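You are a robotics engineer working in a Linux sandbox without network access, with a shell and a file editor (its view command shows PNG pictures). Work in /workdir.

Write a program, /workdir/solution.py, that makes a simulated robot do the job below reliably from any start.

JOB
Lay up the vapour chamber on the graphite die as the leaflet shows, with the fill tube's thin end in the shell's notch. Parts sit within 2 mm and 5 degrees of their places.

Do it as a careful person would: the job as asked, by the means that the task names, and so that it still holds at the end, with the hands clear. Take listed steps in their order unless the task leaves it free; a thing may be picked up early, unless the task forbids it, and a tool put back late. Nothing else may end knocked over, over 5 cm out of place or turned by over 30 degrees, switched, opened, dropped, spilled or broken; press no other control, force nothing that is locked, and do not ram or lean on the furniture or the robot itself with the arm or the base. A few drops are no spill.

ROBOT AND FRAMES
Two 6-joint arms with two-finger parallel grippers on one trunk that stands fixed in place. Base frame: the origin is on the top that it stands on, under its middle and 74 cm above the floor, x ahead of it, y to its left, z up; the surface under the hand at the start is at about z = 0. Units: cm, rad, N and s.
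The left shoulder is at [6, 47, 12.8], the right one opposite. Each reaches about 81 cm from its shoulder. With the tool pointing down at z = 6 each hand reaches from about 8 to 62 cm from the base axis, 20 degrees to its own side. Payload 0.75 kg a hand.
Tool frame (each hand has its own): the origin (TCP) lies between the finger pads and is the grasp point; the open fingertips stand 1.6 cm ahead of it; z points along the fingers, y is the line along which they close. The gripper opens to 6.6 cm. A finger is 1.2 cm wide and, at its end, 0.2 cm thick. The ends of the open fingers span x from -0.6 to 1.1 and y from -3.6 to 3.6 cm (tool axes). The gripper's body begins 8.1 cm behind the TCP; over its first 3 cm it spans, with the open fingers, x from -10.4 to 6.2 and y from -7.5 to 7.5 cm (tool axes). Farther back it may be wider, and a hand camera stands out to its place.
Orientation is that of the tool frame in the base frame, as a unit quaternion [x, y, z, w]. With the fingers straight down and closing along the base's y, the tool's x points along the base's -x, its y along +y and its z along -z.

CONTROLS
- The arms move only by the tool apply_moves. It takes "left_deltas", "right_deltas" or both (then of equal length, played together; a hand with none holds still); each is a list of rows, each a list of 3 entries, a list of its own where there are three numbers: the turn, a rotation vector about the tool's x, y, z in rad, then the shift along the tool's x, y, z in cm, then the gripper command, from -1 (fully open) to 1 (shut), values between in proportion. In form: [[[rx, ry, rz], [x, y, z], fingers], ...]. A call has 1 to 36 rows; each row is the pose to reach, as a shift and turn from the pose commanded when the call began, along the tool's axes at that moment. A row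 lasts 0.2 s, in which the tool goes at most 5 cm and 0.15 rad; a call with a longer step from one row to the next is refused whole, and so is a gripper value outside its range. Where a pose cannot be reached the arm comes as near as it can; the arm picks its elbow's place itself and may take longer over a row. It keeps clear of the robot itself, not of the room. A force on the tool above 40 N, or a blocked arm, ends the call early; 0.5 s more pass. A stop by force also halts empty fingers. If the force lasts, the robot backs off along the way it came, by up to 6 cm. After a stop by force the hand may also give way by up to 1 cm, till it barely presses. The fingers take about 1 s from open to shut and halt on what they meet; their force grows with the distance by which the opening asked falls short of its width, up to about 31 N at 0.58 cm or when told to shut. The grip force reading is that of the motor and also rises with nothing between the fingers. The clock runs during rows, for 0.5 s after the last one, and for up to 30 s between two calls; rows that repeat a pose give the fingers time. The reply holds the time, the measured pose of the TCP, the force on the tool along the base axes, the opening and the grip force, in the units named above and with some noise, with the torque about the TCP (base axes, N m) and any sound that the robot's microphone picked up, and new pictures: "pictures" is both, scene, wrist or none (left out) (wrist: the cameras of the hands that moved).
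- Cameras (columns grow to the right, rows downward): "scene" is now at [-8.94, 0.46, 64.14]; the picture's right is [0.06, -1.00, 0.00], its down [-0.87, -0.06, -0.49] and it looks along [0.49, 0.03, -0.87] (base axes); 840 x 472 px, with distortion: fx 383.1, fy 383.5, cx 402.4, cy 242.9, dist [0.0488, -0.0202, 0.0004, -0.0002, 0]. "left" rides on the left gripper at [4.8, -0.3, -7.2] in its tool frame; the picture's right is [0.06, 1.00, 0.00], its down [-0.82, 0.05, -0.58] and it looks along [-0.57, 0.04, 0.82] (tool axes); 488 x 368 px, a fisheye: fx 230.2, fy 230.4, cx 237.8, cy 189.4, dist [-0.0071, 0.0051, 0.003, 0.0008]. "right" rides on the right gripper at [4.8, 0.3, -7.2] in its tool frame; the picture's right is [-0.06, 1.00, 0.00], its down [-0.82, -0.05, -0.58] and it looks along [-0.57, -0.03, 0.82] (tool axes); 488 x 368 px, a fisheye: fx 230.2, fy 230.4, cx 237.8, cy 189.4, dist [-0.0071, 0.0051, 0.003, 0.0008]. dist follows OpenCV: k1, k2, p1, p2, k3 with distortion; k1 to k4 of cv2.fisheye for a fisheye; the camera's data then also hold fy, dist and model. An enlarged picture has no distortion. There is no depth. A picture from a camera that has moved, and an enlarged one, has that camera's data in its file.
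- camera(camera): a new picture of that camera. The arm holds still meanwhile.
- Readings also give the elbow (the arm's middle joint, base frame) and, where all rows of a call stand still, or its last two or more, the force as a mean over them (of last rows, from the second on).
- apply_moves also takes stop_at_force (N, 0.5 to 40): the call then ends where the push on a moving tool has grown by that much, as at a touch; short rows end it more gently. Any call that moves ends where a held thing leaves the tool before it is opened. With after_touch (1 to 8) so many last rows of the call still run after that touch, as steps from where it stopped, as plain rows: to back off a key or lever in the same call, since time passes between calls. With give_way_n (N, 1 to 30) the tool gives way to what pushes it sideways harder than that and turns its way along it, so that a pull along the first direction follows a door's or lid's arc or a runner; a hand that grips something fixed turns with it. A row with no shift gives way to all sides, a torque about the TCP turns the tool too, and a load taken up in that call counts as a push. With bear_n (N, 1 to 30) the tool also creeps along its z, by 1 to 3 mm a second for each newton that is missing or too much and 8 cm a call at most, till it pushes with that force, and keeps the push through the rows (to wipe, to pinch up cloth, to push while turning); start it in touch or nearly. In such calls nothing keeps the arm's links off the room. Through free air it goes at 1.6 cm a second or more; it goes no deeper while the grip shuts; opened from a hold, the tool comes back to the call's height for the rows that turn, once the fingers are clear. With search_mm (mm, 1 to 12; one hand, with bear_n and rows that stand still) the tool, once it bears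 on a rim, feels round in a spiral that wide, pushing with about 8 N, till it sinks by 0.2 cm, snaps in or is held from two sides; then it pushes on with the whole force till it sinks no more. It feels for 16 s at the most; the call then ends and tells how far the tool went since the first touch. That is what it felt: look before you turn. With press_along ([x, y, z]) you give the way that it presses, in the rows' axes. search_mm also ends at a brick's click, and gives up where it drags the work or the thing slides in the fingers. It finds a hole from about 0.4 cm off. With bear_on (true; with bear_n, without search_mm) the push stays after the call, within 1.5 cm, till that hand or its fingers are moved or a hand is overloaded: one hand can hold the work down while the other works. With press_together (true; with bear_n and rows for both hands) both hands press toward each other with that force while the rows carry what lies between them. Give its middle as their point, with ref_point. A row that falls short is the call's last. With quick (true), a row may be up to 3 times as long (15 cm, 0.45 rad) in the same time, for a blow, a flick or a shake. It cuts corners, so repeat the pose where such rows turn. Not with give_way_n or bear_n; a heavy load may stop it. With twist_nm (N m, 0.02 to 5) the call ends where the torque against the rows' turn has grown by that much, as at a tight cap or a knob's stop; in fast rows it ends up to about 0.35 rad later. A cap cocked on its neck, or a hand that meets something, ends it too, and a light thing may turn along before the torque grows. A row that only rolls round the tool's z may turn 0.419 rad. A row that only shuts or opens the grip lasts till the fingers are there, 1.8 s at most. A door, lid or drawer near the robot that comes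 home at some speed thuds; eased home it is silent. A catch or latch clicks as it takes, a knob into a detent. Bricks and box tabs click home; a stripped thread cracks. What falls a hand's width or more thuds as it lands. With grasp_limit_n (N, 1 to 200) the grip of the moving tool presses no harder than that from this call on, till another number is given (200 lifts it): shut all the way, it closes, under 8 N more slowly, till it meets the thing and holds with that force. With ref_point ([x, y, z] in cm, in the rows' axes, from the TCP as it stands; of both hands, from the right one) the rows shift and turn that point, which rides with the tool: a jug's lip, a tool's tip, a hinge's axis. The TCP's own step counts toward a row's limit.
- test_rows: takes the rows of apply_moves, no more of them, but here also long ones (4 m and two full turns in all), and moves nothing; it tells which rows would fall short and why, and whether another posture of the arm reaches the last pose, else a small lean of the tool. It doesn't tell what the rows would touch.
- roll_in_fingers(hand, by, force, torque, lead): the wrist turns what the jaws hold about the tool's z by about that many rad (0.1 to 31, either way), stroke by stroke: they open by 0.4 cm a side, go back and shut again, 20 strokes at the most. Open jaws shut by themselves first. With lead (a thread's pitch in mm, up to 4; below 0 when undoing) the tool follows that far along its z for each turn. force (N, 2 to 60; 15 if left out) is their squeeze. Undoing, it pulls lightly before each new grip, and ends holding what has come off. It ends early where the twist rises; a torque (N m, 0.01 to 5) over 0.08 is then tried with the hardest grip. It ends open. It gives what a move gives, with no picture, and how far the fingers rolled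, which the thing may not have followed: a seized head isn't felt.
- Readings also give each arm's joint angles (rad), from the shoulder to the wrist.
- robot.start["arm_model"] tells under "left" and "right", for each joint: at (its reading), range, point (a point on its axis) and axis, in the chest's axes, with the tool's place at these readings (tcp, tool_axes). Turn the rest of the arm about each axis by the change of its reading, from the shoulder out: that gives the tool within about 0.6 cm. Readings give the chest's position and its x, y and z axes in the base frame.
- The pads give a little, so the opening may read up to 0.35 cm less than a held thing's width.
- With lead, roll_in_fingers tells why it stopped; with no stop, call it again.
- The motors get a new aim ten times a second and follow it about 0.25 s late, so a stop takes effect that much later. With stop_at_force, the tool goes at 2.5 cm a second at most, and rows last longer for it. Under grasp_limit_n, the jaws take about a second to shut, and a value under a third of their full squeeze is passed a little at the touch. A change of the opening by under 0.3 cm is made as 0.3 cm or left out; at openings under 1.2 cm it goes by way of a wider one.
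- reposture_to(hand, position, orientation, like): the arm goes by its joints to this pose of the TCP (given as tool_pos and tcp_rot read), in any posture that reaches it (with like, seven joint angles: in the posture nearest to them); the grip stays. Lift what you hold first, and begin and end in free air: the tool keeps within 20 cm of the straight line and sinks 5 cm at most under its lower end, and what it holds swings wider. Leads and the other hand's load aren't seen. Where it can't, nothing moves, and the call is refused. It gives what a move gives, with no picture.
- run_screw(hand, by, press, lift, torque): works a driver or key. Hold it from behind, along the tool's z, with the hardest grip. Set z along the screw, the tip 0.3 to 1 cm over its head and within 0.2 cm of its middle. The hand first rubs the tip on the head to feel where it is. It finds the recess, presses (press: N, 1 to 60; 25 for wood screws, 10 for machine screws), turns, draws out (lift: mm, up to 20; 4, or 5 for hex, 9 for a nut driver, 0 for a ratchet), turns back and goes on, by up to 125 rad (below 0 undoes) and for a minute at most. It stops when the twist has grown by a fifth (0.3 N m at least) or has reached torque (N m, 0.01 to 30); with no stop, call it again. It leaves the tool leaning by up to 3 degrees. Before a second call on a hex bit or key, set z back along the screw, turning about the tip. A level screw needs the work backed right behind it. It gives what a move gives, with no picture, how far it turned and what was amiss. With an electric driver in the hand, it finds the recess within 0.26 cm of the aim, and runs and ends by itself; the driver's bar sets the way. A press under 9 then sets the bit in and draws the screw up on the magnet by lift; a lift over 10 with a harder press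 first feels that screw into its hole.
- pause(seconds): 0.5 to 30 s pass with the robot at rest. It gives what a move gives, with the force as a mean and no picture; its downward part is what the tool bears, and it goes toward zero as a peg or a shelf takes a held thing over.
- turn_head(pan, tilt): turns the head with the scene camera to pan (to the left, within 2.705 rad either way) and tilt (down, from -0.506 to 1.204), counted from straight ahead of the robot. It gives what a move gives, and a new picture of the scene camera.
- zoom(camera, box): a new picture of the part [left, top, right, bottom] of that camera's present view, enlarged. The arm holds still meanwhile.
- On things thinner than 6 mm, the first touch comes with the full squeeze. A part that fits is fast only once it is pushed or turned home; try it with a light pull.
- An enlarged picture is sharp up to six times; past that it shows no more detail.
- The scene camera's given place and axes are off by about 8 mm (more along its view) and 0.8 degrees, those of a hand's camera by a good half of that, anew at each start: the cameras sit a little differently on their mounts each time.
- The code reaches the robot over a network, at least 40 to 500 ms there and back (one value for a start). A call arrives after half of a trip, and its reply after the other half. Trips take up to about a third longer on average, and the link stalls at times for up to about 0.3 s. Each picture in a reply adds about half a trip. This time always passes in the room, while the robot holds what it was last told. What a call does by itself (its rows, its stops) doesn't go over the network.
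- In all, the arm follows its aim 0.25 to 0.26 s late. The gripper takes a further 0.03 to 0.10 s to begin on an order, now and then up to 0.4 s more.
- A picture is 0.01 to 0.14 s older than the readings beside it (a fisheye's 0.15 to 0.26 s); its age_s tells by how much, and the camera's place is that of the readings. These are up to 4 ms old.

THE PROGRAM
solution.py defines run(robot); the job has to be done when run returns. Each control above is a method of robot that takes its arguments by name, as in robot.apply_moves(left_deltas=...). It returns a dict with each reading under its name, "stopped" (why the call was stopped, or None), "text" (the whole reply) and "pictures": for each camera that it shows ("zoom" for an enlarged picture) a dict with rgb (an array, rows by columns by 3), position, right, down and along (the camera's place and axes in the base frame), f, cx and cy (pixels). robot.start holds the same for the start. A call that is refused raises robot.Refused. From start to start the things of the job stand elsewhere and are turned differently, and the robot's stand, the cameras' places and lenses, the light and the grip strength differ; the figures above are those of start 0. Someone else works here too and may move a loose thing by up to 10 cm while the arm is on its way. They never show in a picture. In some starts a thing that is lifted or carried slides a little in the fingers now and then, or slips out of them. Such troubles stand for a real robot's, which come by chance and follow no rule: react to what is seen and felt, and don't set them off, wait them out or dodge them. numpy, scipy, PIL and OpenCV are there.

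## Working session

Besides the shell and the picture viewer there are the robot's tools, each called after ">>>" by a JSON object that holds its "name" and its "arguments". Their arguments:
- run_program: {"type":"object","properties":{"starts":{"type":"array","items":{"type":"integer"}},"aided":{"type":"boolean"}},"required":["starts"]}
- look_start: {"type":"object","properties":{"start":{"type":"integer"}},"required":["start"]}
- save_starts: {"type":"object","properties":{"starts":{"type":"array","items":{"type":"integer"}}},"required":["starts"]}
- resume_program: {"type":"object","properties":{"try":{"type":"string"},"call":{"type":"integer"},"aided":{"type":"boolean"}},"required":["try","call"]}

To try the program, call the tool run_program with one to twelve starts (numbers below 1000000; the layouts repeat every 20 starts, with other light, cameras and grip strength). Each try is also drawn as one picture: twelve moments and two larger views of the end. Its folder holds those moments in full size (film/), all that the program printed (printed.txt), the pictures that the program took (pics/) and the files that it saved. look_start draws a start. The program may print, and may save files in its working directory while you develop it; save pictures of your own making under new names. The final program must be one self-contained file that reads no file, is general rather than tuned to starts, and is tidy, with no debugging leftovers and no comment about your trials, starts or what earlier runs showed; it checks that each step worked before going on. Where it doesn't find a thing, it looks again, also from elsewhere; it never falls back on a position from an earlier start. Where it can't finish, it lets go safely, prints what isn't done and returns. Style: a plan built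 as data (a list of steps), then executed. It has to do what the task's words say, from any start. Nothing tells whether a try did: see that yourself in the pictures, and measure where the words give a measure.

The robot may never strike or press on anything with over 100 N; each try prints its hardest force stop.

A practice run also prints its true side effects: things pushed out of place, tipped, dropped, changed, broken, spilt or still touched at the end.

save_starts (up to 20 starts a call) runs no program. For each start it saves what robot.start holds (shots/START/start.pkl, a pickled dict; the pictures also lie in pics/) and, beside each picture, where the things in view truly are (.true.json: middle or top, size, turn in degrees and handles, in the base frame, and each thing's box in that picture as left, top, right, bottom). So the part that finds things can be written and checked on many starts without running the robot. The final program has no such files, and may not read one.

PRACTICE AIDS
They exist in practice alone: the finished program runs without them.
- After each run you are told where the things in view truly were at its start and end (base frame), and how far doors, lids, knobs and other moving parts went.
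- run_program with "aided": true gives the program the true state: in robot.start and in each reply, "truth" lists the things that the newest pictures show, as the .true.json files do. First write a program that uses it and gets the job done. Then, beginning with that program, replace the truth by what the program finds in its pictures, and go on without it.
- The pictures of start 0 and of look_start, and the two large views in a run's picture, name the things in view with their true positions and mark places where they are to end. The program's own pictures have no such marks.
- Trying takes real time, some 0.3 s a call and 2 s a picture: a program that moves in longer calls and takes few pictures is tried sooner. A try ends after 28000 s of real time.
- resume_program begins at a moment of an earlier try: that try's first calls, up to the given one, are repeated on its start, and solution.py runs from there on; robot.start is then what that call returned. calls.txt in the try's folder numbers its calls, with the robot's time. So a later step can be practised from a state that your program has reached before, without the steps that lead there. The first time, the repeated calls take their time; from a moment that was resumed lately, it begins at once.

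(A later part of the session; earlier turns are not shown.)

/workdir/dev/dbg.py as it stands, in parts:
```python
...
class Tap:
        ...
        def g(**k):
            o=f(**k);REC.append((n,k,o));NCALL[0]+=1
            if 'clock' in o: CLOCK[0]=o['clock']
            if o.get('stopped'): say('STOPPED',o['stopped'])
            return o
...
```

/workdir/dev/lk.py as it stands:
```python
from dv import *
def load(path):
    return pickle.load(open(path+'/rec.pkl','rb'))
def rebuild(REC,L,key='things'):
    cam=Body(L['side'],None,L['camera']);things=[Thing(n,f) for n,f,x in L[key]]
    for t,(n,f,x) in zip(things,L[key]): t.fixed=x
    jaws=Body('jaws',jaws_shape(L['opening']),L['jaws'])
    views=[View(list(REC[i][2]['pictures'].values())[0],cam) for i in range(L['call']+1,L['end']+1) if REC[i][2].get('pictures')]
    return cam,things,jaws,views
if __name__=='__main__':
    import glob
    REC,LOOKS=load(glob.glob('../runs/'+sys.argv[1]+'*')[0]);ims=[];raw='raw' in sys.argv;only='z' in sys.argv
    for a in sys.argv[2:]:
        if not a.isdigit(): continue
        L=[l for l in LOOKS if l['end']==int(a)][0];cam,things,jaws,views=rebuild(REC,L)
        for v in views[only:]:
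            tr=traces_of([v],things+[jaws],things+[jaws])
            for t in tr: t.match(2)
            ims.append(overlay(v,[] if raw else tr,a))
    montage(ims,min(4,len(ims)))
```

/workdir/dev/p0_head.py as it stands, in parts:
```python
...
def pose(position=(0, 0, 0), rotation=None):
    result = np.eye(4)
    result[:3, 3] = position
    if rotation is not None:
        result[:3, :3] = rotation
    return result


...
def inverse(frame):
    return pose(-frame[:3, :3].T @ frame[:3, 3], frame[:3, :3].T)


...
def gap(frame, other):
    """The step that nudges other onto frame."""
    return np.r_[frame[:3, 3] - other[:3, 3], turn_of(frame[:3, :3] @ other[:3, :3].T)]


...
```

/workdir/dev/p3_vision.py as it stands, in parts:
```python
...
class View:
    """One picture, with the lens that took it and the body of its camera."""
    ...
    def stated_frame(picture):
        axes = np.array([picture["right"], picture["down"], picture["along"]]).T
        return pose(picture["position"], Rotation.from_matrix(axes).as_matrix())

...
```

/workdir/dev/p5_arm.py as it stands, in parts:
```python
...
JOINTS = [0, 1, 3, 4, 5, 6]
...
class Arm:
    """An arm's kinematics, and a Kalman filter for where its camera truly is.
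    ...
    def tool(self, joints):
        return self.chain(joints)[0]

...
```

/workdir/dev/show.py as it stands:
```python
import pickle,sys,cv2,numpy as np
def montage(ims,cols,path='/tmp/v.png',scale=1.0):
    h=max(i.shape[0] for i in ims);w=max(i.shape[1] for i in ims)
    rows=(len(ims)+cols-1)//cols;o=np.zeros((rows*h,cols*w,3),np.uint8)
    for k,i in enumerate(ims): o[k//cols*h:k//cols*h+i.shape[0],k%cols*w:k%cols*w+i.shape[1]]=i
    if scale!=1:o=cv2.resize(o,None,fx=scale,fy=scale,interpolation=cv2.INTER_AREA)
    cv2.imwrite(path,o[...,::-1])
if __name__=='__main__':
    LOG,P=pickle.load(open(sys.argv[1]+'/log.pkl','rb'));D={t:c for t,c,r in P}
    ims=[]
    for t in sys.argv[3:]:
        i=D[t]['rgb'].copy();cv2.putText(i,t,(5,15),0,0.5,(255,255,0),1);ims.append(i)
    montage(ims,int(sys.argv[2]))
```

```bash
cd /workdir; cat runs/012_start0*/printed.txt | cut -c1-260 | tail -110
```

```text
[15 8]   thing sheet [20.55 23.54  1.8 ] 85.9
[15 8]   thing wick [12.07 24.15  1.79] 85.9
[15 8]   thing block [  5.22 -12.96   0.01] 106.2
[15 8]   thing weight [ 29.89 -12.87   0.  ] -0.0
[15 8]   thing ring [ 20.87 -19.38   1.8 ] -0.0
[15 8]   thing ring [ 20.03 -28.37   1.8 ] -0.0
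[15 8]   thing ring [ 20.45 -23.88   1.8 ] 0.0
[15 8]   thing tube [ 16.   -25.76   2.2 ] -95.5
[15 8] PICK shell left cost 0.03 tool z in part [ 0.  0. -1.] at [ 3.57 24.72  1.79]
[18 24] look l [ 4.12 25.98 12.19] innov [ 6.4 12.6  3. ] mm [ 4.1  1.2 -0.7] deg  ribb:0.36 shel:0.55 wick:0.12  2.8s
[21 26] look l [ 3.7  24.9   5.83] innov [ 0.6  0.  -0.6] mm [-0.4 -0.2 -0.1] deg  ribb:0.42 shel:0.61 wick:0.23  2.1s
[22 29]    stroke [ 0.4  1.  -1.3] mm [ 0.  -0.  -0.2] deg
[24 29] look l [ 3.69 24.87  3.3 ] innov [ 0.4 -0.2 -0.1] mm [-0.1  0.2 -0. ] deg  ribb:0.29 shel:0.59 wick:0.23  2.2s
[25 32]    stroke [-0.6  0.4 -0.2] mm [0.  0.2 0.1] deg
[27 34]    grip 0 -> 5.16 24.6 [ 0.5  0.3 -0.3] mm [ 0.2 -0.2  0.3] deg
[27 34] PLACE shell on the die's pins [24.73  4.67  3.21]
[28 36]    shift 7.35 [-0.2 -0.1 73.9] mm [-0.2  0.2 -0.2] deg F [-1.4, 0.4, -8.6]
[31 39] look l [25.28  5.44  9.08] innov [4.4 5.8 0.6] mm [-0.1  0.4 -0.1] deg  die:0.44 shel:0.58 weig:0.08 hold [-0.06 -0.01  0.01] d [ 0.  -0.1  0.1] mm [ 0.3  0.3 -0.3] deg 2.0s
[33 42]    stroke [ 0.4  0.1 -1.2] mm [ 0.1 -0.2 -0. ] deg
[35 42] look l [24.93  4.6   7.73] innov [ 1.5 -1.4  1. ] mm [-0.6  0.3  0.3] deg  die:0.55 shel:0.58 weig:0.14 hold [-0.06 -0.01  0.02] d [ 0. -0.  0.] mm [-0. -0. -0.] deg 2.8s
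[36 44]    stroke [ 0.2  0.5 -0.1] mm [0.1 0.1 0.1] deg
[38 44] look l [24.79  4.76  6.91] innov [ 0.4 -0.2  0.2] mm [-0.2  0.  -0.1] deg  die:0.53 shel:0.59 hold [-0.06 -0.01  0.01] d [-0.  -0.  -0.1] mm [ 0.   0.1 -0. ] deg 1.9s
[39 47]    stroke [0.1 0.8 0.1] mm [ 0.1 -0.1 -0.1] deg
[40 49]    stroke [-0.7 -0.8 -0.1] mm [-0.   0.1  0.3] deg
[41 50]    stroke [ 0.7 -0.7  1.1] mm [0.  0.  0.1] deg
[42 52]    stroke [-0.3  0.7 -1.1] mm [-0.   0.2 -0.1] deg
[43 54]    stroke [ 0.4 -0.5 -0.3] mm [-0.1 -0.   0.1] deg
[44 56]    stroke [-0.2 -0.5 -0.1] mm [-0.  -0.1  0. ] deg
[45 57]    shift -1.20 [ 1.1  0.9 -9.9] mm [ 0.2 -0.   0. ] deg F [1.4, -0.8, 1.6]
[47 57] look l [24.85  4.79  5.72] innov [ 0.2  0.2 -1.7] mm [0. 0. 0.] deg  die:0.46 shel:0.57 hold [-0.05 -0.01 -0.02] d [ 0.2 -0.  -0.3] mm [-0.1 -0.2 -0.1] deg 2.0s
[48 59]    shift -1.20 [ -0.1   0.3 -12. ] mm [ 0.1 -0.  -0. ] deg F [-0.5, -1.6, 4.0]
[50 59] look l [24.84  4.8   4.52] innov [ 0.  -0.2  0.1] mm [-0.2  0.  -0.1] deg  die:0.53 shel:0.55 hold [-0.04 -0.   -0.03] d [ 0.   0.  -0.1] mm [-0.2 -0.   0. ] deg 1.9s
[51 61]    shift -1.20 [ -0.5   0.1 -11.2] mm [ 0.1 -0.  -0.1] deg F [-0.1, -0.3, 2.3]
[53 61] look l [24.82  4.78  3.38] innov [ 0.3 -0.3 -0.2] mm [-0.   0.1 -0. ] deg  die:0.63 shel:0.55 hold [-0.05 -0.   -0.04] d [-0.  -0.  -0.1] mm [-0.1 -0.   0. ] deg 3.0s
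[54 62]    shift -0.31 [-0.5  0.1 -3. ] mm [ 0.2  0.  -0. ] deg F [0.2, -0.5, 6.5]
[56 62] look l [24.81  4.77  3.09] innov [ 0.5 -0.3  0.2] mm [-0.2 -0.1  0. ] deg  die:0.63 shel:0.54 hold [-0.04 -0.01 -0.04] d [ 0. -0.  0.] mm [ 0.  0. -0.] deg 2.6s
[56 62] LET GO [24.81  4.72  3.13]
[58 65]    grip 6.4 -> 6.36 0.1 [-0.3 -0.2 -0.2] mm [ 0.1 -0.  -0.1] deg
[59 66]    shift 2.50 [ 0.9 -0.7 25.3] mm [ 0.2 -0.   0.2] deg F [1.1, 1.2, -5.9]
[61 66] look l [24.84  4.63  5.69] innov [-0.3 -0.4  0.9] mm [-0.1 -0.4 -0. ] deg  die:0.64 shel:0.44  1.9s
[61 66] VERIFY shell [24.77  4.64  3.21] [ 0.4 -0.3  0. ] mm [ 0.   0.  -0.1] deg
[61 66] PICK wick left cost 0.04 tool z in part [ 0.  0. -1.] at [12.07 24.15  1.79]
[62 69]    shift 6.31 [ 0.5 -0.7 63.7] mm [ 0.1 -0.2 -0.2] deg F [-0.1, -0.4, -4.8]
[65 71] look l [12.12 24.07 12.25] innov [-0.1  0.9 -0.9] mm [ 0.2 -0.   0.2] deg  shee:0.09 wick:0.70  2.1s
[68 74] look l [12.2  23.96  5.37] innov [ 1.9 -0.2 -0.1] mm [-0.   0.1 -0. ] deg  wick:0.68  2.3s
[69 76]    stroke [-0.6 -0.4  0.8] mm [-0.2 -0.   0. ] deg
[71 76] look l [12.17 24.09  2.82] innov [0.2 0.3 0.5] mm [0.1 0.2 0. ] deg  wick:0.70  2.3s
[72 78]    stroke [-0.   0.3 -0.5] mm [ 0.1 -0.1 -0. ] deg
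[74 82]    grip 0 -> 3.98 9.1 [-0.1 -1.   0. ] mm [-0.2 -0.2 -0.1] deg
[74 82] PLACE wick over the posts [24.77  4.64  3.51]
[75 84]    shift 7.34 [ 0.3 -1.4 76. ] mm [-0.5 -0.  -0. ] deg F [0.2, 1.4, -6.3]
[78 86] look l [24.78  4.54  9.25] innov [-0.4 -0.6  1.8] mm [-0.2  0.3 -0.1] deg  die:0.61 shel:0.61 wick:0.57 hold [ 0.06  0.   -0.25] d [ 0.  -0.1  0. ] mm [-0.2  0.4  0.2] deg 2.5s
[80 90]    stroke [ 1.2 -0.   1.3] mm [-0.   0.2  0. ] deg
[82 90] look l [24.94  4.53  5.39] innov [ 0.5 -0.4 -0.1] mm [ 0.1  0.1 -0.1] deg  die:0.69 shel:0.67 wick:0.63 hold [ 0.06  0.01 -0.2 ] d [-0.   0.   0.5] mm [ 0.3 -0.7 -0. ] deg 2.3s
[83 92]    stroke [-0.1 -0.9 -0.3] mm [ 0.   0.1 -0.2] deg
[85 92] look l [24.78  4.5   4.44] innov [0.3 0.2 0.1] mm [-0.2 -0.2  0.1] deg  die:0.74 shel:0.66 wick:0.70 hold [ 0.06 -0.   -0.23] d [ 0.  -0.1 -0.3] mm [-0.1  0.4 -0. ] deg 3.0s
[86 95]    stroke [0.5 0.8 0.5] mm [-0.2 -0.  -0.2] deg
[87 97]    stroke [0.1 0.5 0.2] mm [ 0.1 -0.2  0.2] deg
[87 97] LET GO [24.78  4.68  4.68]
[89 99]    grip 5.2 -> 5.18 0.0 [-0.1  0.6 -0. ] mm [ 0.2  0.  -0. ] deg
[90 100]    shift 2.50 [ 0.1  0.5 24. ] mm [ 0.1 -0.   0.1] deg F [0.0, -0.2, -6.6]
[92 100] look l [24.83  4.76  6.97] innov [0.5 0.3 1.2] mm [-0.1  0.6  0. ] deg  die:0.72 shel:0.56 wick:0.31  2.9s
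[92 100] VERIFY wick [24.8   4.56  3.51] [ 0.3 -0.7  0. ] mm [-0. -0. -0.] deg
[93 106]    shift 5.03 [-0.3  0.1 49.2] mm [ 0.2 -0.  -0.2] deg F [0.3, -0.1, -5.6]
[95 111] PICK ring right cost 2.41 tool z in part [-0.2   0.   -0.98] at [ 20.87 -19.38   1.8 ]
[98 114] look r [ 21.24 -20.22  11.83] innov [ 3.7 -9.1 -2.9] mm [-2.2 -0.4  2. ] deg  pegg:0.05 ring:0.70  3.1s
[101 116] look r [ 20.72 -19.61   5.42] innov [-0.3  0.6 -0.1] mm [0.4 0.1 0.4] deg  pegg:0.16 ring:0.67  2.4s
[102 118]    stroke [-1.  -0.5 -0.7] mm [0.1 0.  0.2] deg
[104 118] look r [ 20.71 -19.6    2.88] innov [-0.8 -1.3  0. ] mm [-0.2 -0.   0.2] deg  pegg:0.22 ring:0.54  2.5s
[105 121]    stroke [-0.6 -0.5 -0.4] mm [-0.1 -0.1  0. ] deg
[107 125]    grip 0 -> 1.44 8.6 [-0.3 -0.6 -0.4] mm [-0.2  0.3 -0.2] deg
[107 125] PLACE ring on post 1 [24.77  7.43  3.71]
[108 127]    shift 7.33 [ 1.2  1.4 76. ] mm [ 0.1 -0.1 -0.2] deg F [0.4, -0.4, -5.4]
[111 129] look r [24.9   6.87  9.16] innov [ 2.4 -4.6 -0.6] mm [-0.2  0.4 -0.2] deg  die:0.52 shel:0.38 wick:0.30 ring:0.57 hold [-0.39 -0.   -0.16] d [-2.3  0.4 -0.4] mm [ 0.6  0.4 -0.1] deg 2.6s
[113 133]    stroke [1.2 0.2 2.6] mm [0.2 0.2 0. ] deg
[114 135]    stroke [ 1.5 -0.6 -0.5] mm [ 0.1 -0.1  0.1] deg
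[116 135] look r [24.66  7.34  5.3 ] innov [-1.2  2.8  0.7] mm [ 0.4 -0.1  0. ] deg  shel:0.45 wick:0.27 ring:0.50 hold [-0.39 -0.   -0.18] d [ 0.1  0.  -0.2] mm [ 0.  -0.1 -0. ] deg 2.6s
[117 138]    stroke [0.4 0.1 0.1] mm [ 0.1  0.2 -0.3] deg
[119 138] look r [24.64  6.99  4.37] innov [-0.3 -1.5 -0.5] mm [-0.2 -0.1 -0.2] deg  shel:0.48 wick:0.40 ring:0.52 hold [-0.37  0.   -0.22] d [ 0.1  0.1 -0.4] mm [-0.1  0.4  0. ] deg 2.2s
[120 141]    stroke [-1.   0.2 -0.9] mm [-0.1 -0.2  0.1] deg
[121 142]    stroke [ 0.2 -0.5 -0.8] mm [-0.   0.1 -0. ] deg
[122 143]    shift -0.57 [ 0.2  1.  -3.3] mm [ 0.3 -0.  -0. ] deg F [0.7, 1.9, 4.2]
[124 143] look r [24.64  6.99  3.94] innov [-0.4 -2.  -0.3] mm [-0.2 -0.1  0.1] deg  shel:0.43 wick:0.73 ring:0.55 hold [-0.37  0.   -0.23] d [ 0.1  0.  -0.1] mm [ 0.1  0.1 -0. ] deg 3.6s
[124 143] LET GO [24.76  7.28  4.24]
[126 146]    grip 2.8 -> 2.83 0.0 [1.3 2.  0.2] mm [ 0.1 -0.2 -0.1] deg
[127 148]    shift 2.50 [-0.1  0.4 22.9] mm [-0.5  0.3 -0. ] deg F [-0.2, 0.8, -6.0]
[129 150]    grip 6.6 -> 6.6 0.0 [-0.2 -1.2  0.5] mm [-0.3  0.1  0.1] deg
[131 150] look r [24.69  7.    6.26] innov [-0.3 -1.1 -0.4] mm [ 0.3 -0.  -0.2] deg  shel:0.41 wick:0.32 ring:0.17  2.4s
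[131 150] VERIFY ring [24.79  7.32  3.88] [ 0.2 -1.1  1.6] mm [-0.3  0.4 -0. ] deg
Traceback (most recent call last):
  File "solution.py", line 1432, in run
    try: _run(Tap(robot))
         ~~~~^^^^^^^^^^^^
  File "solution.py", line 1357, in run
    job.do(step)
    ~~~~~~^^^^^^
  File "solution.py", line 1350, in do
    self.verify(grasp.hand, part, seat @ grasp.at_seat)
    ~~~~~~~~~~~^^^^^^^^^^^^^^^^^^^^^^^^^^^^^^^^^^^^^^^^
  File "solution.py", line 1379, in <lambda>
    f=getattr(cls,name);setattr(cls,name,lambda *a,**k:w(f,*a,**k))
                                                       ~^^^^^^^^^^
  File "solution.py", line 1427, in _
    try: return f(j,h,p,seat)
                ~^^^^^^^^^^^^
  File "solution.py", line 1337, in verify
    raise Interrupted(f"the {part.name} is not on its seat")
<run_path>.Interrupted: the ring is not on its seat

[131 150] real 291 s
```

```bash
cd /workdir; ls runs; cat runs/012_start5*/printed.txt | cut -c1-260 | tail -150; cat dev/dv.py
```

```text
002_start0
003_start0
004_start0
005_start0
006_start0
007_start0
008_start0
008_start7
009_start0
010_start0
010_start5
011_start0
011_start5
012_start0
012_start5
[15 9]   thing ring [ 22.73 -32.38   1.8 ] -0.0
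[15 9]   thing tube [ 19.37 -28.96   2.2 ] -108.3
[15 9] PICK shell left cost 0.04 tool z in part [ 0.  0. -1.] at [15.07 25.41  1.79]
[18 24] look l [13.93 25.93 12.18] innov [-9.8  5.3  5.1] mm [-1.6  1.8 -2.3] deg  ribb:0.59 shel:0.70 wick:0.29  3.4s
[21 27] look l [15.04 25.59  5.9 ] innov [ 0.4 -0.5 -0.5] mm [0.7 0.7 0.1] deg  ribb:0.35 shel:0.65 wick:0.25  2.2s
[22 30]    stroke [-0.6  1.3 -0.1] mm [ 0.2  0.  -0. ] deg
[24 30] look l [14.98 25.57  3.37] innov [-0.3 -0.8 -0.6] mm [-0.1 -0.1 -0.1] deg  ribb:0.31 shel:0.67 wick:0.28  2.5s
[25 32]    stroke [-0.3 -0.6  0.2] mm [0.  0.  0.1] deg
[27 35]    grip 0 -> 5.17 23.8 [-0.3  1.2 -0.5] mm [ 0.3  0.1 -0.1] deg
[27 35] PLACE shell on the die's pins [30.39  0.63  3.22]
[28 37]    shift 7.35 [-0.7  0.8 73.2] mm [-0.   0.2 -0.4] deg F [-0.9, -0.8, -7.5]
[31 39] look l [31.73  1.63  8.22] innov [12.6  6.1 -8.3] mm [ 0.6  0.7 -0.7] deg  die:0.64 shel:0.65 hold [-0.03 -0.01  0.02] d [ 0.4 -0.4  0. ] mm [0.2 0.2 0. ] deg 2.8s
[33 43]    stroke [ 2.   1.7 -5.7] mm [ 0.3  0.1 -0.1] deg
[34 45]    stroke [-1.3  0.6 -4.7] mm [0.4 0.3 0.1] deg
[35 47]    stroke [-0.3 -0.4 -0.9] mm [-0.1 -0.   0.3] deg
[37 47] look l [30.24  0.66  7.52] innov [-1.2  0.3 -1.5] mm [-0.5 -0.3  0.1] deg  die:0.70 shel:0.67 hold [-0.03 -0.    0.02] d [ 0.  0. -0.] mm [-0.  0. -0.] deg 2.1s
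[38 50]    stroke [-1.4 -0.5  2.3] mm [-0.2 -0.1 -0.1] deg
[39 52]    stroke [2.3 0.7 2.5] mm [-0.2 -0.   0.1] deg
[40 53]    stroke [ 0.5 -0.7  1.3] mm [-0.1 -0.1  0. ] deg
[42 53] look l [30.37  0.56  7.07] innov [-0.7 -0.3  0.4] mm [-0.2 -0.1 -0. ] deg  die:0.68 shel:0.66 hold [-0.03 -0.    0.02] d [-0. -0. -0.] mm [ 0. -0. -0.] deg 2.5s
[43 56]    stroke [ 0.8 -1.   1.2] mm [-0.2  0.1  0. ] deg
[44 58]    stroke [ 0.5 -0.4 -0.8] mm [ 0.2 -0.2  0. ] deg
[45 60]    stroke [-0.2  0.7 -0.3] mm [ 0.1 -0.1 -0.1] deg
[46 62]    stroke [-2.2  0.5 -2.4] mm [ 0.2 -0.1 -0.1] deg
[47 64]    stroke [-0.4  0.4 -1. ] mm [-0.1  0.   0.1] deg
[48 65]    shift -1.20 [ 0.7 -0.3 -9.9] mm [-0.3 -0.2 -0. ] deg F [0.4, -1.9, 2.1]
[50 65] look l [30.37  0.64  5.83] innov [-0.6 -0.3  0.2] mm [-0.  -0.1  0. ] deg  die:0.65 shel:0.65 hold [-0.03 -0.01  0.02] d [-0. -0. -0.] mm [0.  0.1 0. ] deg 2.6s
[51 67]    shift -1.20 [  0.8   0.1 -10.7] mm [ 0.2 -0.   0. ] deg F [0.9, -1.1, 2.9]
[53 67] look l [30.41  0.6   4.75] innov [-0.5 -0.5 -0.1] mm [ 0.1  0.1 -0. ] deg  die:0.63 shel:0.66 hold [-0.03 -0.    0.02] d [0. 0. 0.] mm [-0.  0. -0.] deg 2.3s
[54 69]    shift -1.20 [  0.5   0.6 -10.7] mm [ 0.2  0.  -0. ] deg F [-0.2, -0.3, 2.7]
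[56 69] look l [30.41  0.6   3.68] innov [-0.4 -0.6 -0. ] mm [-0.  0.  0.] deg  die:0.75 shel:0.64 hold [-0.03 -0.01  0.02] d [ 0. -0.  0.] mm [ 0. -0.  0.] deg 2.3s
[57 71]    shift -0.54 [-0.   0.4 -3.8] mm [-0. -0. -0.] deg F [0.9, -0.4, 3.4]
[59 71] look l [30.41  0.6   3.27] innov [-0.  -0.4 -0.3] mm [0.1 0.1 0. ] deg  die:0.77 shel:0.63 hold [-0.03 -0.01  0.02] d [-0.  0. -0.] mm [ 0.1 -0.  -0. ] deg 2.3s
[59 71] LET GO [30.4   0.57  3.25]
[61 74]    grip 6.4 -> 6.37 0.1 [ 0.8 -0.5  1.6] mm [-0.1 -0.1 -0. ] deg
[62 75]    shift 2.50 [ 1.1 -2.1 24.3] mm [ 0. -0.  0.] deg F [0.6, -0.3, -6.0]
[64 75] look l [30.56  0.32  5.64] innov [-0.4 -0.2 -2.3] mm [-0.2 -0.1 -0.1] deg  die:0.76 shel:0.47  2.7s
[64 75] VERIFY shell [30.39  0.59  3.22] [ 0.  -0.3  0. ] mm [-0. -0.  0.] deg
[64 75] PICK wick left cost 0.05 tool z in part [ 0.  0. -1.] at [23.28 27.91  1.8 ]
[65 78]    shift 6.36 [ 0.2  0.6 63.3] mm [0.1 0.1 0.1] deg F [-4.7, 7.7, -5.5]
[68 81] look l [23.08 27.55 12.29] innov [-1.2 -3.2 -1.1] mm [ 0.4  0.2 -0.2] deg  shee:0.22 wick:0.73  2.5s
[71 83] look l [23.19 27.84  5.48] innov [-0.3  0.1 -0.4] mm [0.2 0.5 0.1] deg  wick:0.72  2.2s
[72 86]    stroke [ 0.4 -0.5  1.1] mm [-0.5 -0.1 -0.1] deg
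[74 86] look l [23.32 27.78  2.84] innov [-0.4 -0.1  0.3] mm [ 0.  -0.   0.1] deg  wick:0.70  2.9s
[75 88]    stroke [-0.1  0.6  0.9] mm [ 0.1 -0.2  0. ] deg
[77 91]    grip 0 -> 3.97 9.0 [ 0.2 -0.1  0. ] mm [-0.1 -0.1 -0. ] deg
[77 91] PLACE wick over the posts [30.39  0.59  3.52]
[78 93]    shift 7.33 [ 0.1 -0.8 76.8] mm [-0.5 -0.3 -0.3] deg F [0.3, -0.4, -6.1]
[81 96] look l [30.1   0.62  9.25] innov [0.4 0.  1. ] mm [-0.1 -0.3 -0.1] deg  die:0.66 shel:0.68 wick:0.65 hold [-0.01 -0.   -0.11] d [ 0.3  0.2 -0. ] mm [-0.   0.1 -0. ] deg 3.4s
[83 100]    stroke [-0.8  0.3  0.3] mm [-0.2  0.1  0.1] deg
[85 100] look l [30.29  0.56  5.51] innov [-0.2 -0.8  0.7] mm [ 0.1 -0.2 -0.1] deg  die:0.66 shel:0.77 wick:0.69 hold [-0.02  0.   -0.1 ] d [-0.   0.   0.1] mm [ 0.1 -0.1 -0. ] deg 2.6s
[86 103]    stroke [ 0.3 -0.9 -0.1] mm [ 0.1  0.1 -0.2] deg
[88 103] look l [30.4   0.48  4.53] innov [-0.2 -0.4 -0.3] mm [-0.2  0.1 -0. ] deg  die:0.63 shel:0.73 wick:0.69 hold [-0.02 -0.   -0.11] d [ 0.  -0.  -0.1] mm [-0.   0.1 -0. ] deg 4.3s
[89 106]    stroke [ 1.4  0.5 -0.2] mm [-0.  -0.2  0.3] deg
[90 108]    stroke [-1.2  0.1  0.8] mm [-0.3  0.1  0.1] deg
[91 110]    stroke [-0.2 -0.2  0.7] mm [ 0.1 -0.   0.1] deg
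[91 110] LET GO [30.37  0.57  4.74]
[93 112]    grip 5.2 -> 5.19 0.1 [ 0.1 -0.1 -0.6] mm [0. 0. 0.] deg
[94 113]    shift 2.50 [ 0.3 -0.2 21.3] mm [ 0.1 -0.   0.1] deg F [-0.3, -0.3, -5.3]
[96 113] look l [30.37  0.53  6.71] innov [-0.4 -0.3  0.1] mm [-0.2 -0.2  0. ] deg  die:0.70 shel:0.69 wick:0.45  2.4s
[96 113] VERIFY wick [30.34  0.59  3.52] [-0.5  0.   0. ] mm [-0.   0.   0.1] deg
[97 118]    shift 5.29 [ 0.5 -0.3 50.5] mm [0.2 0.1 0.1] deg F [-4.0, 9.4, -4.3]
[99 123] PICK ring right cost 1.20 tool z in part [ 0.  0. -1.] at [ 24.12 -28.11   1.8 ]
[102 125] look r [ 24.41 -27.05  12.49] innov [ 2.8 11.3  5.1] mm [ 1.4  0.6 -2.4] deg  pegg:0.00 ring:0.70 ring:0.23  2.3s
[105 127] look r [ 24.11 -28.06   5.34] innov [-1.2  2.5  0.1] mm [ 0.  -0.  -0.1] deg  pegg:0.24 ring:0.70  1.8s
[106 130]    stroke [-0.6 -1.5 -1.5] mm [0.1 0.1 0.1] deg
[108 130] look r [ 23.96 -28.12   2.81] innov [-1.7  1.2  0.6] mm [0.  0.1 0.2] deg  pegg:0.31 ring:0.67  1.9s
[109 133]    stroke [-0.3  0.6  1.1] mm [-0.1 -0.   0.1] deg
[110 135]    stroke [-0.  -0.1 -1.5] mm [-0.1  0.1 -0.3] deg
[111 137]    stroke [-0.8  0.2 -0.1] mm [-0.1  0.   0.2] deg
[113 140]    grip 0 -> 1.44 9.3 [ 0.9 -0.5  0.1] mm [ 0.1 -0.   0. ] deg
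[113 140] PLACE ring on post 1 [30.37  3.39  3.72]
[114 142]    shift 7.33 [ 0.9  1.3 76.1] mm [ 0.1 -0.2  0.3] deg F [-1.3, 1.8, -6.7]
[117 147] look r [29.7   3.91  9.25] innov [-5.8  4.5  0.4] mm [-0. -1. -0.] deg  shel:0.63 wick:0.58 ring:0.60 hold [ 0.03  0.   -0.16] d [ 0.5 -0.3 -0.3] mm [-0.2  1.1  0. ] deg 3.2s
[119 151]    stroke [ 0.  -0.9  1.2] mm [ 0.1  0.1 -0.1] deg
[121 151] look r [30.22  2.97  5.54] innov [-1.5 -3.   0.6] mm [ 0.3 -0.1 -0.2] deg  shel:0.49 wick:0.26 ring:0.50 hold [ 0.04  0.01 -0.18] d [ 0.1  0.  -0.3] mm [ 0.1  0.  -0. ] deg 2.2s
[122 154]    stroke [ 1.6 -0.5  1.1] mm [ 0.2 -0.3  0.1] deg
[123 156]    stroke [-1.6  0.5  0.2] mm [0.2 0.1 0.1] deg
[124 158]    stroke [0.8 0.3 0.9] mm [-0.1 -0.1 -0. ] deg
[126 158] look r [30.32  3.07  4.6 ] innov [-1.3 -3.1  0.2] mm [0.2 0.1 0.2] deg  ring:0.52 hold [ 0.04  0.   -0.18] d [-0.  -0.   0.1] mm [-0.1 -0.1  0. ] deg 2.8s
[127 160]    stroke [-2.3  1.5 -2.5] mm [ 0.1  0.  -0.1] deg
[128 162]    stroke [ 2.5 -0.8  1.4] mm [-0.2 -0.1 -0.2] deg
[129 164]    stroke [-1.8 -0.8 -1.9] mm [-0.4  0.1  0.1] deg
[130 166]    stroke [ 0.3 -0.4  0.9] mm [-0.3  0.2  0. ] deg
[131 167]    shift -0.95 [ 1.1  2.7 -6.1] mm [ 0.8 -0.3 -0.1] deg F [2.2, 4.3, 3.2]
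[133 167] look r [30.33  3.36  3.89] innov [-1.8 -2.2 -0.7] mm [-0.1  0.4  0.1] deg  shel:0.20 ring:0.41 hold [ 0.02  0.   -0.33] d [-0.2  0.  -1.5] mm [-0.8  1.4  0. ] deg 3.7s
[133 167] LET GO [30.33  3.38  4.22]
[135 170]    grip 2.8 -> 2.83 0.1 [ 0.3  2.4 -0.4] mm [0.2 0.1 0.1] deg
[136 172]    shift 2.50 [ 0.1  1.1 22.1] mm [-0.4  0.2  0. ] deg F [-0.5, -1.3, -5.7]
[138 174]    grip 6.6 -> 6.59 0.0 [0.4 0.1 1.3] mm [ 0.  -0.1  0. ] deg
[140 174] look r [30.27  3.43  6.16] innov [-1.4 -2.9 -0.4] mm [ 0.2 -0.1 -0.1] deg  shel:0.51 wick:0.40 ring:0.12  2.3s
[140 174] VERIFY ring [30.42  3.36  3.72] [ 0.5 -0.3  0. ] mm [-0.  0. -0.] deg
[140 174] PICK ring right cost 0.72 tool z in part [ 0.  0. -1.] at [ 25.52 -23.85   1.8 ]
[141 178]    shift 5.84 [ 0.8  1.3 52.5] mm [-0.1  0.   0.1] deg F [-6.5, -12.7, -6.0]
[142 178]    shift 0.60 [0.4 0.6 5.3] mm [ 0.3 -0.2  0. ] deg F [-9.8, -19.8, -5.4]
[145 184] look r [ 25.65 -23.55  12.19] innov [-0.2  2.1 -0.5] mm [-0.5  0.1 -0. ] deg  pegg:0.10 ring:0.69  1.6s
[148 186] look r [ 25.74 -23.52   5.55] innov [-1.4  0.5 -0.4] mm [ 0. -0. -0.] deg  pegg:0.31 ring:0.69  2.1s
[149 189]    stroke [ 0.8  1.5 -1.7] mm [ 0.1  0.3 -0.1] deg
[151 189] look r [ 25.55 -23.54   2.68] innov [-1.   1.5 -0.6] mm [ 0.1 -0.1  0. ] deg  pegg:0.15 ring:0.66  2.5s
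[152 191]    stroke [ 0.5 -0.2  1.1] mm [ 0.1 -0.1  0. ] deg
[153 193]    stroke [-1.6  1.1  0.1] mm [-0.1 -0.1  0.1] deg
[154 195]    stroke [ 0.  -1.9  0.1] mm [0.  0.1 0.2] deg
[155 197]    stroke [ 0.7 -0.8  0.4] mm [-0.1 -0.2  0.2] deg
[157 200]    grip 0 -> 1.44 9.8 [ 0.4 -0.1 -0. ] mm [ 0.  -0.1  0. ] deg
[157 200] PLACE ring on post 2 [30.39  0.59  3.72]
[158 202]    shift 7.34 [ 0.7  1.7 74.6] mm [ 0.2 -0.2  0.3] deg F [-2.0, 0.3, -6.9]
[161 205] look r [29.93  0.78  9.22] innov [-5.5  0.9 -0.3] mm [0.4 0.2 0.1] deg  shel:0.36 wick:0.12 ring:0.22 ring:0.52 hold [-0.   0.  -0.1] d [-0.1 -1.4 -0.2] mm [ 0.  -0.3  0. ] deg 3.0s
[163 209]    stroke [ 0.7 -0.8 -0.2] mm [ 0.1 -0.  -0.3] deg
[165 209] look r [30.22  0.69  5.41] innov [-2.5  1.8  0.2] mm [ 0.1 -0.2  0.1] deg  shel:0.33 wick:0.07 ring:0.60 ring:0.55 hold [ 0.02  0.01 -0.14] d [ 0.2  0.1 -0.5] mm [-0.2  0.6  0. ] deg 2.4s
[166 212]    stroke [-0.5  0.3  1.7] mm [ 0.2 -0.1 -0.1] deg
[167 214]    stroke [-1.4  1.1  0.1] mm [-0.1 -0.2  0. ] deg
[168 216]    stroke [ 0.6 -0.8 -1.2] mm [-0.2 -0.1  0.3] deg
[170 216] look r [30.31  0.69  4.43] innov [-1.6  1.6  0.2] mm [ 0.1 -0.1 -0.1] deg  ring:0.55 hold [ 0.02  0.01 -0.14] d [ 0. -0.  0.] mm [-0.1  0.2  0. ] deg 2.2s
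[171 219]    stroke [ 0.1 -0.5 -1.5] mm [-0.1  0.1 -0.1] deg
[172 221]    stroke [-0.1 -0.4 -0.6] mm [-0.  0. -0.] deg
[173 222]    shift -0.84 [ 0.9  2.4 -2.1] mm [ 0.5 -0.2  0.1] deg F [-0.1, -3.2, 6.9]
[175 222] look r [30.31  0.99  4.3 ] innov [-1.9  1.8  0.4] mm [-0.1 -0.2  0.1] deg  ring:0.32 ring:0.37 hold [ 0.02  0.   -0.14] d [-0. -0.  0.] mm [ 1.   5.5 -0. ] deg 4.3s
[176 224]    shift -0.62 [ 3.1  1.2 -1. ] mm [ 0.7 -0.4  0. ] deg F [-1.2, -3.0, 4.0]
[178 224] look r [30.48  1.33  4.17] innov [-1.4  2.2 -0.2] mm [ 0. -0. -0.] deg  shel:0.49 wick:0.11 ring:0.50 ring:0.47 hold [ 0.07  0.   -0.22] d [ 0.5 -0.  -0.8] mm [ 0.8  4.2 -0.1] deg 4.0s
[179 226]    shift -0.46 [ 1.9 -0.4 -1.3] mm [ 0.1 -0.1  0. ] deg F [-6.8, -14.3, 2.6]
[181 226] look r [30.53  1.44  4.05] innov [-1.3  1.5  0. ] mm [-0.1  0.1 -0.1] deg  shel:0.35 wick:0.13 ring:0.43 hold [ 0.06 -0.   -0.2 ] d [-0.1 -0.   0.2] mm [-0.   8.4  0. ] deg 3.5s
[182 228]    shift -0.28 [ 2.3 -0.1 -1.8] mm [ 0.3 -0.2  0. ] deg F [-4.0, -11.3, -0.2]
[184 228] look r [30.62  1.64  3.85] innov [-1.4  2.1 -0.2] mm [ 0.  -0.  -0.1] deg  shel:0.50 wick:0.13 ring:0.49 hold [ 0.11  0.   -0.27] d [ 0.5  0.  -0.8] mm [-0.2  1.4  0. ] deg 2.4s
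[184 228] LET GO [30.57  1.53  4.12]
[186 231]    grip 2.8 -> 2.83 0.1 [ 2.6 -0.3  1.6] mm [ 0.3 -0.2 -0. ] deg
[187 232]    shift 2.50 [ 0.1  2.4 24.8] mm [ 0.   0.1 -0. ] deg F [-0.6, 0.4, -5.8]
[189 235]    grip 6.6 -> 6.59 0.1 [0.4 1.7 3. ] mm [ 0.5 -0.1 -0. ] deg
[191 235] look r [30.77  2.14  6.8 ] innov [-1.5  1.3  0.2] mm [ 0.  -0.   0.2] deg  shel:0.47 wick:0.07 ring:0.36 ring:0.09  1.8s
[191 235] VERIFY ring [30.42  0.52  3.75] [ 0.3 -0.7  0.3] mm [ 0.3 -0.2  0. ] deg
Traceback (most recent call last):
  File "solution.py", line 1432, in run
    try: _run(Tap(robot))
         ~~~~^^^^^^^^^^^^
  File "solution.py", line 1357, in run
    job.do(step)
    ~~~~~~^^^^^^
  File "solution.py", line 1350, in do
    self.verify(grasp.hand, part, seat @ grasp.at_seat)
    ~~~~~~~~~~~^^^^^^^^^^^^^^^^^^^^^^^^^^^^^^^^^^^^^^^^
  File "solution.py", line 1379, in <lambda>
    f=getattr(cls,name);setattr(cls,name,lambda *a,**k:w(f,*a,**k))
                                                       ~^^^^^^^^^^
  File "solution.py", line 1427, in _
    try: return f(j,h,p,seat)
                ~^^^^^^^^^^^^
  File "solution.py", line 1337, in verify
    raise Interrupted(f"the {part.name} is not on its seat")
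<run_path>.Interrupted: the ring is not on its seat

[191 235] real 459 s
import pickle,sys,time,os
D=os.path.dirname(os.path.abspath(__file__))
for f in sorted(x for x in os.listdir(D) if x[0]=='p' and x[1].isdigit()): exec(open(D+'/'+f).read())
np.set_printoptions(precision=3,suppress=True,linewidth=170)
from show import montage
def overlay(view,traces,label='',k=1):
    im=cv2.resize(view.rgb,None,fx=k,fy=k,interpolation=cv2.INTER_CUBIC).copy()
    for t in traces:
        if t.view is not view: continue
        px=(t.project()[0]+.5)*k-.5
        for i,p in enumerate(px):
            ok=t.misses is not None and abs(t.misses[i])<1.2 and t.weights[i]>0
            cv2.circle(im,tuple(int(x) for x in (p*4).round()),3,(0,255,0) if ok else (255,0,0),-1,cv2.LINE_AA,2)
    cv2.putText(im,label,(5,15),0,0.5,(255,255,0),1)
    return im
```

```bash
cd /workdir/dev; export OMP_NUM_THREADS=1 OPENBLAS_NUM_THREADS=1; cat > q1.py <<'E'
from lk import *
import glob
REC,LOOKS=load(glob.glob('../runs/012_start5*')[0])
st=REC[0][2]
print(st['arm_model']['right'])
print({k:v for k,v in st['pictures']['right'].items() if k!='rgb'})
for side in ('left','right'):
    arm=Arm(st,side);last=None
    for i,(n,k,o) in enumerate(REC):
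        if side+'_tool_pos' in o and (side+'_deltas' in k or i==0):
            j=np.array(o[side+'_joint angles']);stated=pose(o[side+'_tool_pos'],Rotation.from_quat(o[side+'_tcp_rot']).as_matrix());last=stated
            if i%6==0: g=gap(stated,arm.tool(j[JOINTS]));print(side,i,j,(g[:3]*10).round(1),(g[3:]*1000).round(1))
        if n=='camera' and k['camera']==side:
            t=View.stated_frame(o['pictures'][side])@inverse(arm.mount);g=gap(t,last);print('      pic',i,(g[:3]*10).round(2),(g[3:]*1000).round(1),[x for x in o if x not in('pictures',)])
E
python q1.py | cut -c1-900 | tail -90
```

```text
{'at': [0.89448, 0.22916, 0.0, 1.24163, 0.00227, 1.69018, 0.88628], 'range': [[-3.05433, 3.05433], [-1.81514, 1.22173], [0.0, 0.0], [0.03491, 3.10669], [-3.05433, 3.05433], [-1.8326, 2.19911], [-3.05433, 3.05433]], 'point': [[6.0, -47.0, -4.8], [6.0, -47.0, 0.0], [6.0, -47.0, 0.0], [13.89, -37.16, 27.87], [26.35, -21.65, 29.87], [32.58, -13.89, 30.87], [32.43, -14.03, 20.39]], 'axis': [[0.0, 0.0, 1.0], [-0.7799, 0.6259, 0.0], [0.0, 0.0, 0.0], [-0.7799, 0.6259, 0.0], [0.6228, 0.776, 0.1], [-0.78, 0.6258, 0.0022], [-0.0138, -0.0136, -0.9998]], 'slides': [False, False, False, False, False, False, False], 'tcp': [32.31, -14.16, 10.9], 'tool_axes': [[-0.9999, -0.0076, 0.0131], [-0.0078, 0.9999, -0.0135], [-0.013, -0.0136, -0.9998]]}
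{'position': array([ 27.44, -13.86,  30.99]), 'right': array([ 0.052,  0.999, -0.014]), 'down': array([ 0.825, -0.035,  0.565]), 'along': array([ 0.563, -0.041, -0.825]), 'f': 230.2, 'cx': 237.8, 'cy': 189.4, 'fy': 230.4, 'dist': array([-0.007,  0.005,  0.003,  0.001]), 'model': 'fisheye', 'age_s': 0.232}
left 0 [0.932 0.438 0.    0.929 0.    1.798 0.925] [-0.   0.3  0.2] [-0.8  0.8  0.3]
      pic 17 [-0.67 -0.99 -0.11] [-1.7  1.  -0. ] ['stopped', 'text', 'taken']
      pic 20 [-0.09 -1.   -0.86] [-0.5 -0.3  0.6] ['stopped', 'text', 'taken']
      pic 23 [-0.05 -0.58  0.09] [-1.3  0.2 -0.5] ['stopped', 'text', 'taken']
      pic 30 [ 0.06 -1.36  0.01] [ 0.  0. -1.] ['stopped', 'text', 'taken']
      pic 36 [-0.49 -0.63 -0.44] [-1.3  0.4 -0.9] ['stopped', 'text', 'taken']
      pic 41 [-0.42 -0.26  0.1 ] [ 0.6 -0.1 -1.2] ['stopped', 'text', 'taken']
left 48 [ 1.122  0.679  0.     1.065 -0.058  1.388 -0.375] [ 0.4 -0.2  0.7] [-3.4 -1.9 -0.7]
      pic 49 [-0.49 -0.57 -0.07] [0.7 1.3 0.2] ['stopped', 'text', 'taken']
      pic 52 [-0.61 -0.4   0.01] [-1.   0.5 -1.4] ['stopped', 'text', 'taken']
left 54 [ 1.122  0.703  0.     1.093 -0.059  1.34  -0.375] [0.2 0.1 0.3] [-1.6 -0.3 -0.4]
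      pic 55 [-0.27 -0.5   0.05] [0.5 0.8 0.6] ['stopped', 'text', 'taken']
      pic 58 [ 0.01 -0.54 -0.32] [-0.   0.8  0.4] ['stopped', 'text', 'taken']
left 60 [ 1.122  0.707  0.     1.101 -0.058  1.328 -0.375] [ 0.2  0.2 -0.2] [0.3 0.2 0.1]
      pic 63 [-0.42 -1.01 -0.07] [-1.4 -0.8  0.8] ['stopped', 'text', 'taken']
left 66 [ 0.892 -0.264  0.     2.161 -0.051  1.234 -0.328] [ 0.4 -0.2  0.1] [-0.7  0.7  0.5]
      pic 67 [-1.04  0.05 -0.14] [ 2.2  0.4 -0.9] ['stopped', 'text', 'taken']
      pic 70 [-0.1  -0.49 -0.19] [ 0.1  0.6 -0.3] ['stopped', 'text', 'taken']
left 72 [ 0.88  -0.101  0.     2.356 -0.049  0.869 -0.342] [0.1 0.6 0.1] [ 0.3 -0.9  1.7]
      pic 73 [-0.46 -0.65  0.01] [ 0.1  1.4 -0.4] ['stopped', 'text', 'taken']
left 78 [ 0.885 -0.234  0.     2.238 -0.054  1.115 -0.34 ] [0.1 0.2 0.2] [-0.6 -0.2 -0.7]
      pic 80 [ 0.08 -1.39  0.42] [-1.1 -1.1 -0. ] ['stopped', 'text', 'taken']
      pic 84 [-0.33 -0.42 -0.07] [-0.9  0.8 -1.5] ['stopped', 'text', 'taken']
      pic 87 [ 0.03 -0.35 -0.45] [0.3 1.5 0.3] ['stopped', 'text', 'taken']
left 90 [ 1.121  0.682  0.     1.101 -0.049  1.342 -0.375] [0.4 0.2 0. ] [-0.4 -0.4 -1.1]
      pic 95 [-0.25 -0.52  0.22] [ 1.2  0.1 -0.8] ['stopped', 'text', 'taken']
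right 0 [0.894 0.229 0.    1.241 0.002 1.689 0.887] [-0.4 -0.1 -0.2] [-1.8  0.4 -0.5]
      pic 101 [-0.41  1.91  0.04] [-0.4  0.   1.1] ['stopped', 'text', 'taken']
      pic 104 [-1.05  1.48 -0.2 ] [-0.3  0.7  3.9] ['stopped', 'text', 'taken']
      pic 107 [-0.96  1.32 -0.06] [-0.6 -0.2  0.6] ['stopped', 'text', 'taken']
right 114 [ 0.812 -0.234  0.     2.239 -0.03   1.148 -0.017] [ 0.1 -0.  -0.3] [-1.1  0.5 -2.1]
      pic 116 [-1.31 -2.26  0.31] [-1.2 -0.9 -1.3] ['stopped', 'text', 'taken']
      pic 120 [-1.73 -2.66 -0.01] [-0.6  2.3  0.3] ['stopped', 'text', 'taken']
      pic 125 [-1.67 -2.76  0.12] [ 0.8 -0.1  1.3] ['stopped', 'text', 'taken']
      pic 132 [-1.5  -2.35 -0.22] [-0.4  0.7  1.2] ['stopped', 'text', 'taken']
right 138 [ 1.115  0.799  0.     0.841 -0.01   1.541  2.639] [-0.4  0.5 -0.3] [-2.1 -0.7  3. ]
      pic 139 [-1.63 -2.84  0.43] [ 1.2  0.1 -1.1] ['stopped', 'text', 'taken']
      pic 144 [-1.11  1.17 -0.18] [-0.3 -0.1  2.8] ['stopped', 'text', 'taken']
      pic 147 [-0.67  1.36 -0.29] [ 0.6 -0.5 -0.7] ['stopped', 'text', 'taken']
      pic 150 [-1.08  1.29 -0.66] [-3.5  3.1  1.3] ['stopped', 'text', 'taken']
right 156 [ 0.874  0.04   0.     2.232 -0.031  0.89   0.052] [-0.1 -0.2 -0.2] [-1.4 -1.4 -0.6]
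      pic 160 [-1.36  2.07  0.08] [0.7 0.6 1.1] ['stopped', 'text', 'taken']
right 162 [ 1.108  0.705  0.     1.009 -0.037  1.456 -0.119] [-0.1  0.4  0.3] [ 2.6 -1.5 -0. ]
      pic 164 [-1.76  1.56  0.06] [-0.   0.5  0.4] ['stopped', 'text', 'taken']
right 168 [ 1.108  0.71   0.     1.061 -0.04   1.396 -0.119] [ 0.   0.  -0.7] [-0.5  1.  -1.2]
      pic 169 [-1.7   1.56  0.07] [-0.3 -0.   0.4] ['stopped', 'text', 'taken']
      pic 174 [-1.2   2.07  0.04] [ 3.1 -2.4 -0.3] ['stopped', 'text', 'taken']
      pic 177 [-1.39  1.9  -0.07] [-0.1 -0.1  0.2] ['stopped', 'text', 'taken']
      pic 180 [-1.36  1.88 -0.22] [-0.1  1.1 -0.9] ['stopped', 'text', 'taken']
      pic 183 [-1.61  1.47  0.18] [-0.5 -0.6  0.8] ['stopped', 'text', 'taken']
right 186 [ 1.108  0.723  0.     1.054 -0.038  1.346 -0.115] [-0.6  0.   0. ] [-1.1  0.3 -0.6]
      pic 190 [-1.71  1.67  0.28] [-0.7  0.5 -0. ] ['stopped', 'text', 'taken']
```

```bash
cd /workdir/dev; export OMP_NUM_THREADS=1 OPENBLAS_NUM_THREADS=1; cat > q1.py <<'E'
from lk import *
import glob
for r in ('012_start5','012_start0','011_start5'):
  REC,LOOKS=load(glob.glob('../runs/'+r+'*')[0])
  st=REC[0][2]
  for side in ('left','right'):
    arm=Arm(st,side);last=None;ms=[];zs=[]
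    for i,(n,k,o) in enumerate(REC):
        if side+'_tool_pos' in o:
            stated=pose(o[side+'_tool_pos'],Rotation.from_quat(o[side+'_tcp_rot']).as_matrix());last=stated
        if n=='camera' and k['camera']==side:
            ms.append(gap(inverse(last)@View.stated_frame(o['pictures'][side]),arm.mount));w=View.stated_frame(o['pictures'][side])
        if n=='zoom' and k['camera']==side and ms and REC[i-1][0]=='camera':
            zs.append(gap(View.stated_frame(o['pictures']['zoom']),w))
    if ms: print(r,side,arm.mount[:3,3],np.mean(ms,0)*[10,10,10,1e3,1e3,1e3],np.std(ms,0)*[10,10,10,1e3,1e3,1e3],'\n   zoom',np.mean(zs,0)*[10,10,10,1e3,1e3,1e3],np.std(zs,0)*[10,10,10,1e3,1e3,1e3])
print(REC[0][2]['text'][:3000])
print(REC[17][2]['text'],REC[17][2]['taken'])
print(REC[18][2]['text'])
E
python q1.py
```

```text
012_start5 left [ 4.774 -0.282 -7.173] [-0.571 -0.347  0.081  0.426 -0.137  0.335] [0.359 0.276 0.283 0.71  1.005 0.704] 
   zoom [ 0.011  0.039 -0.017  0.471  0.244 -0.484] [0.046 0.236 0.174 1.88  0.899 2.014]
012_start5 right [ 4.963  0.249 -7.23 ] [-1.297  0.896 -0.009  0.133  0.15  -0.589] [0.809 1.548 0.218 0.751 1.481 1.259] 
   zoom [ 0.016 -0.005 -0.074 -0.056  0.034  0.14 ] [0.049 0.06  0.194 0.344 0.163 0.486]
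012_start0 left [ 4.718 -0.29  -7.155] [ 0.126  0.478 -0.029  0.914 -1.34  -0.441] [0.285 0.213 0.451 0.828 1.08  0.767] 
   zoom [ 0.011 -0.011 -0.094  0.131  0.06   0.008] [0.066 0.105 0.165 0.328 0.129 0.053]
012_start0 right [ 4.646  0.147 -7.242] [ 1.537 -0.314 -0.07  -1.1   -0.335 -0.037] [0.379 0.143 0.279 1.187 0.783 0.951] 
   zoom [ 0.038  0.038 -0.05   0.1   -0.065 -0.012] [0.07  0.111 0.141 0.265 0.164 0.084]
011_start5 left [ 4.774 -0.282 -7.173] [-0.621 -0.415  0.206  0.124  0.299 -0.309] [0.424 0.239 0.411 1.191 1.402 0.631] 
   zoom [ 0.007  0.007 -0.071  0.08   0.04   0.005] [0.026 0.026 0.088 0.243 0.13  0.037]
clock: 0.0
left_tool_pos: [34.04, 9.26, 23.57]
left_tcp_rot: [0.003, 1.0, 0.009, -0.007]
left_wrist_force: [0.0, -0.2, -0.1]
left_wrist_torque: [-0.01, -0.06, 0.02]
left_gripper_width: 6.59
left_gripper_force: 0.1
left_joint angles: [0.932, 0.438, 0.0, 0.929, 0.0, 1.798, 0.925]
left_elbow: [16.79, 32.52, 37.42]
right_tool_pos: [32.31, -14.17, 23.7]
right_tcp_rot: [-0.003, 1.0, -0.007, -0.006]
right_wrist_force: [-0.4, -0.7, 0.9]
right_wrist_torque: [0.03, 0.02, 0.0]
right_gripper_width: 6.59
right_gripper_force: 0.0
right_joint angles: [0.894, 0.229, 0.0, 1.241, 0.002, 1.689, 0.887]
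right_elbow: [13.93, -37.2, 40.69]
chest position: [-0.0, -0.01, 12.8]
chest axes: [[1.0, 0.0, 0.0], [0.0, 1.0, 0.0], [0.0, 0.0, 1.0]]
head pan, tilt: [-0.072, 1.063]
taken 
2.38 times; it has an f, cx and cy of its own
```

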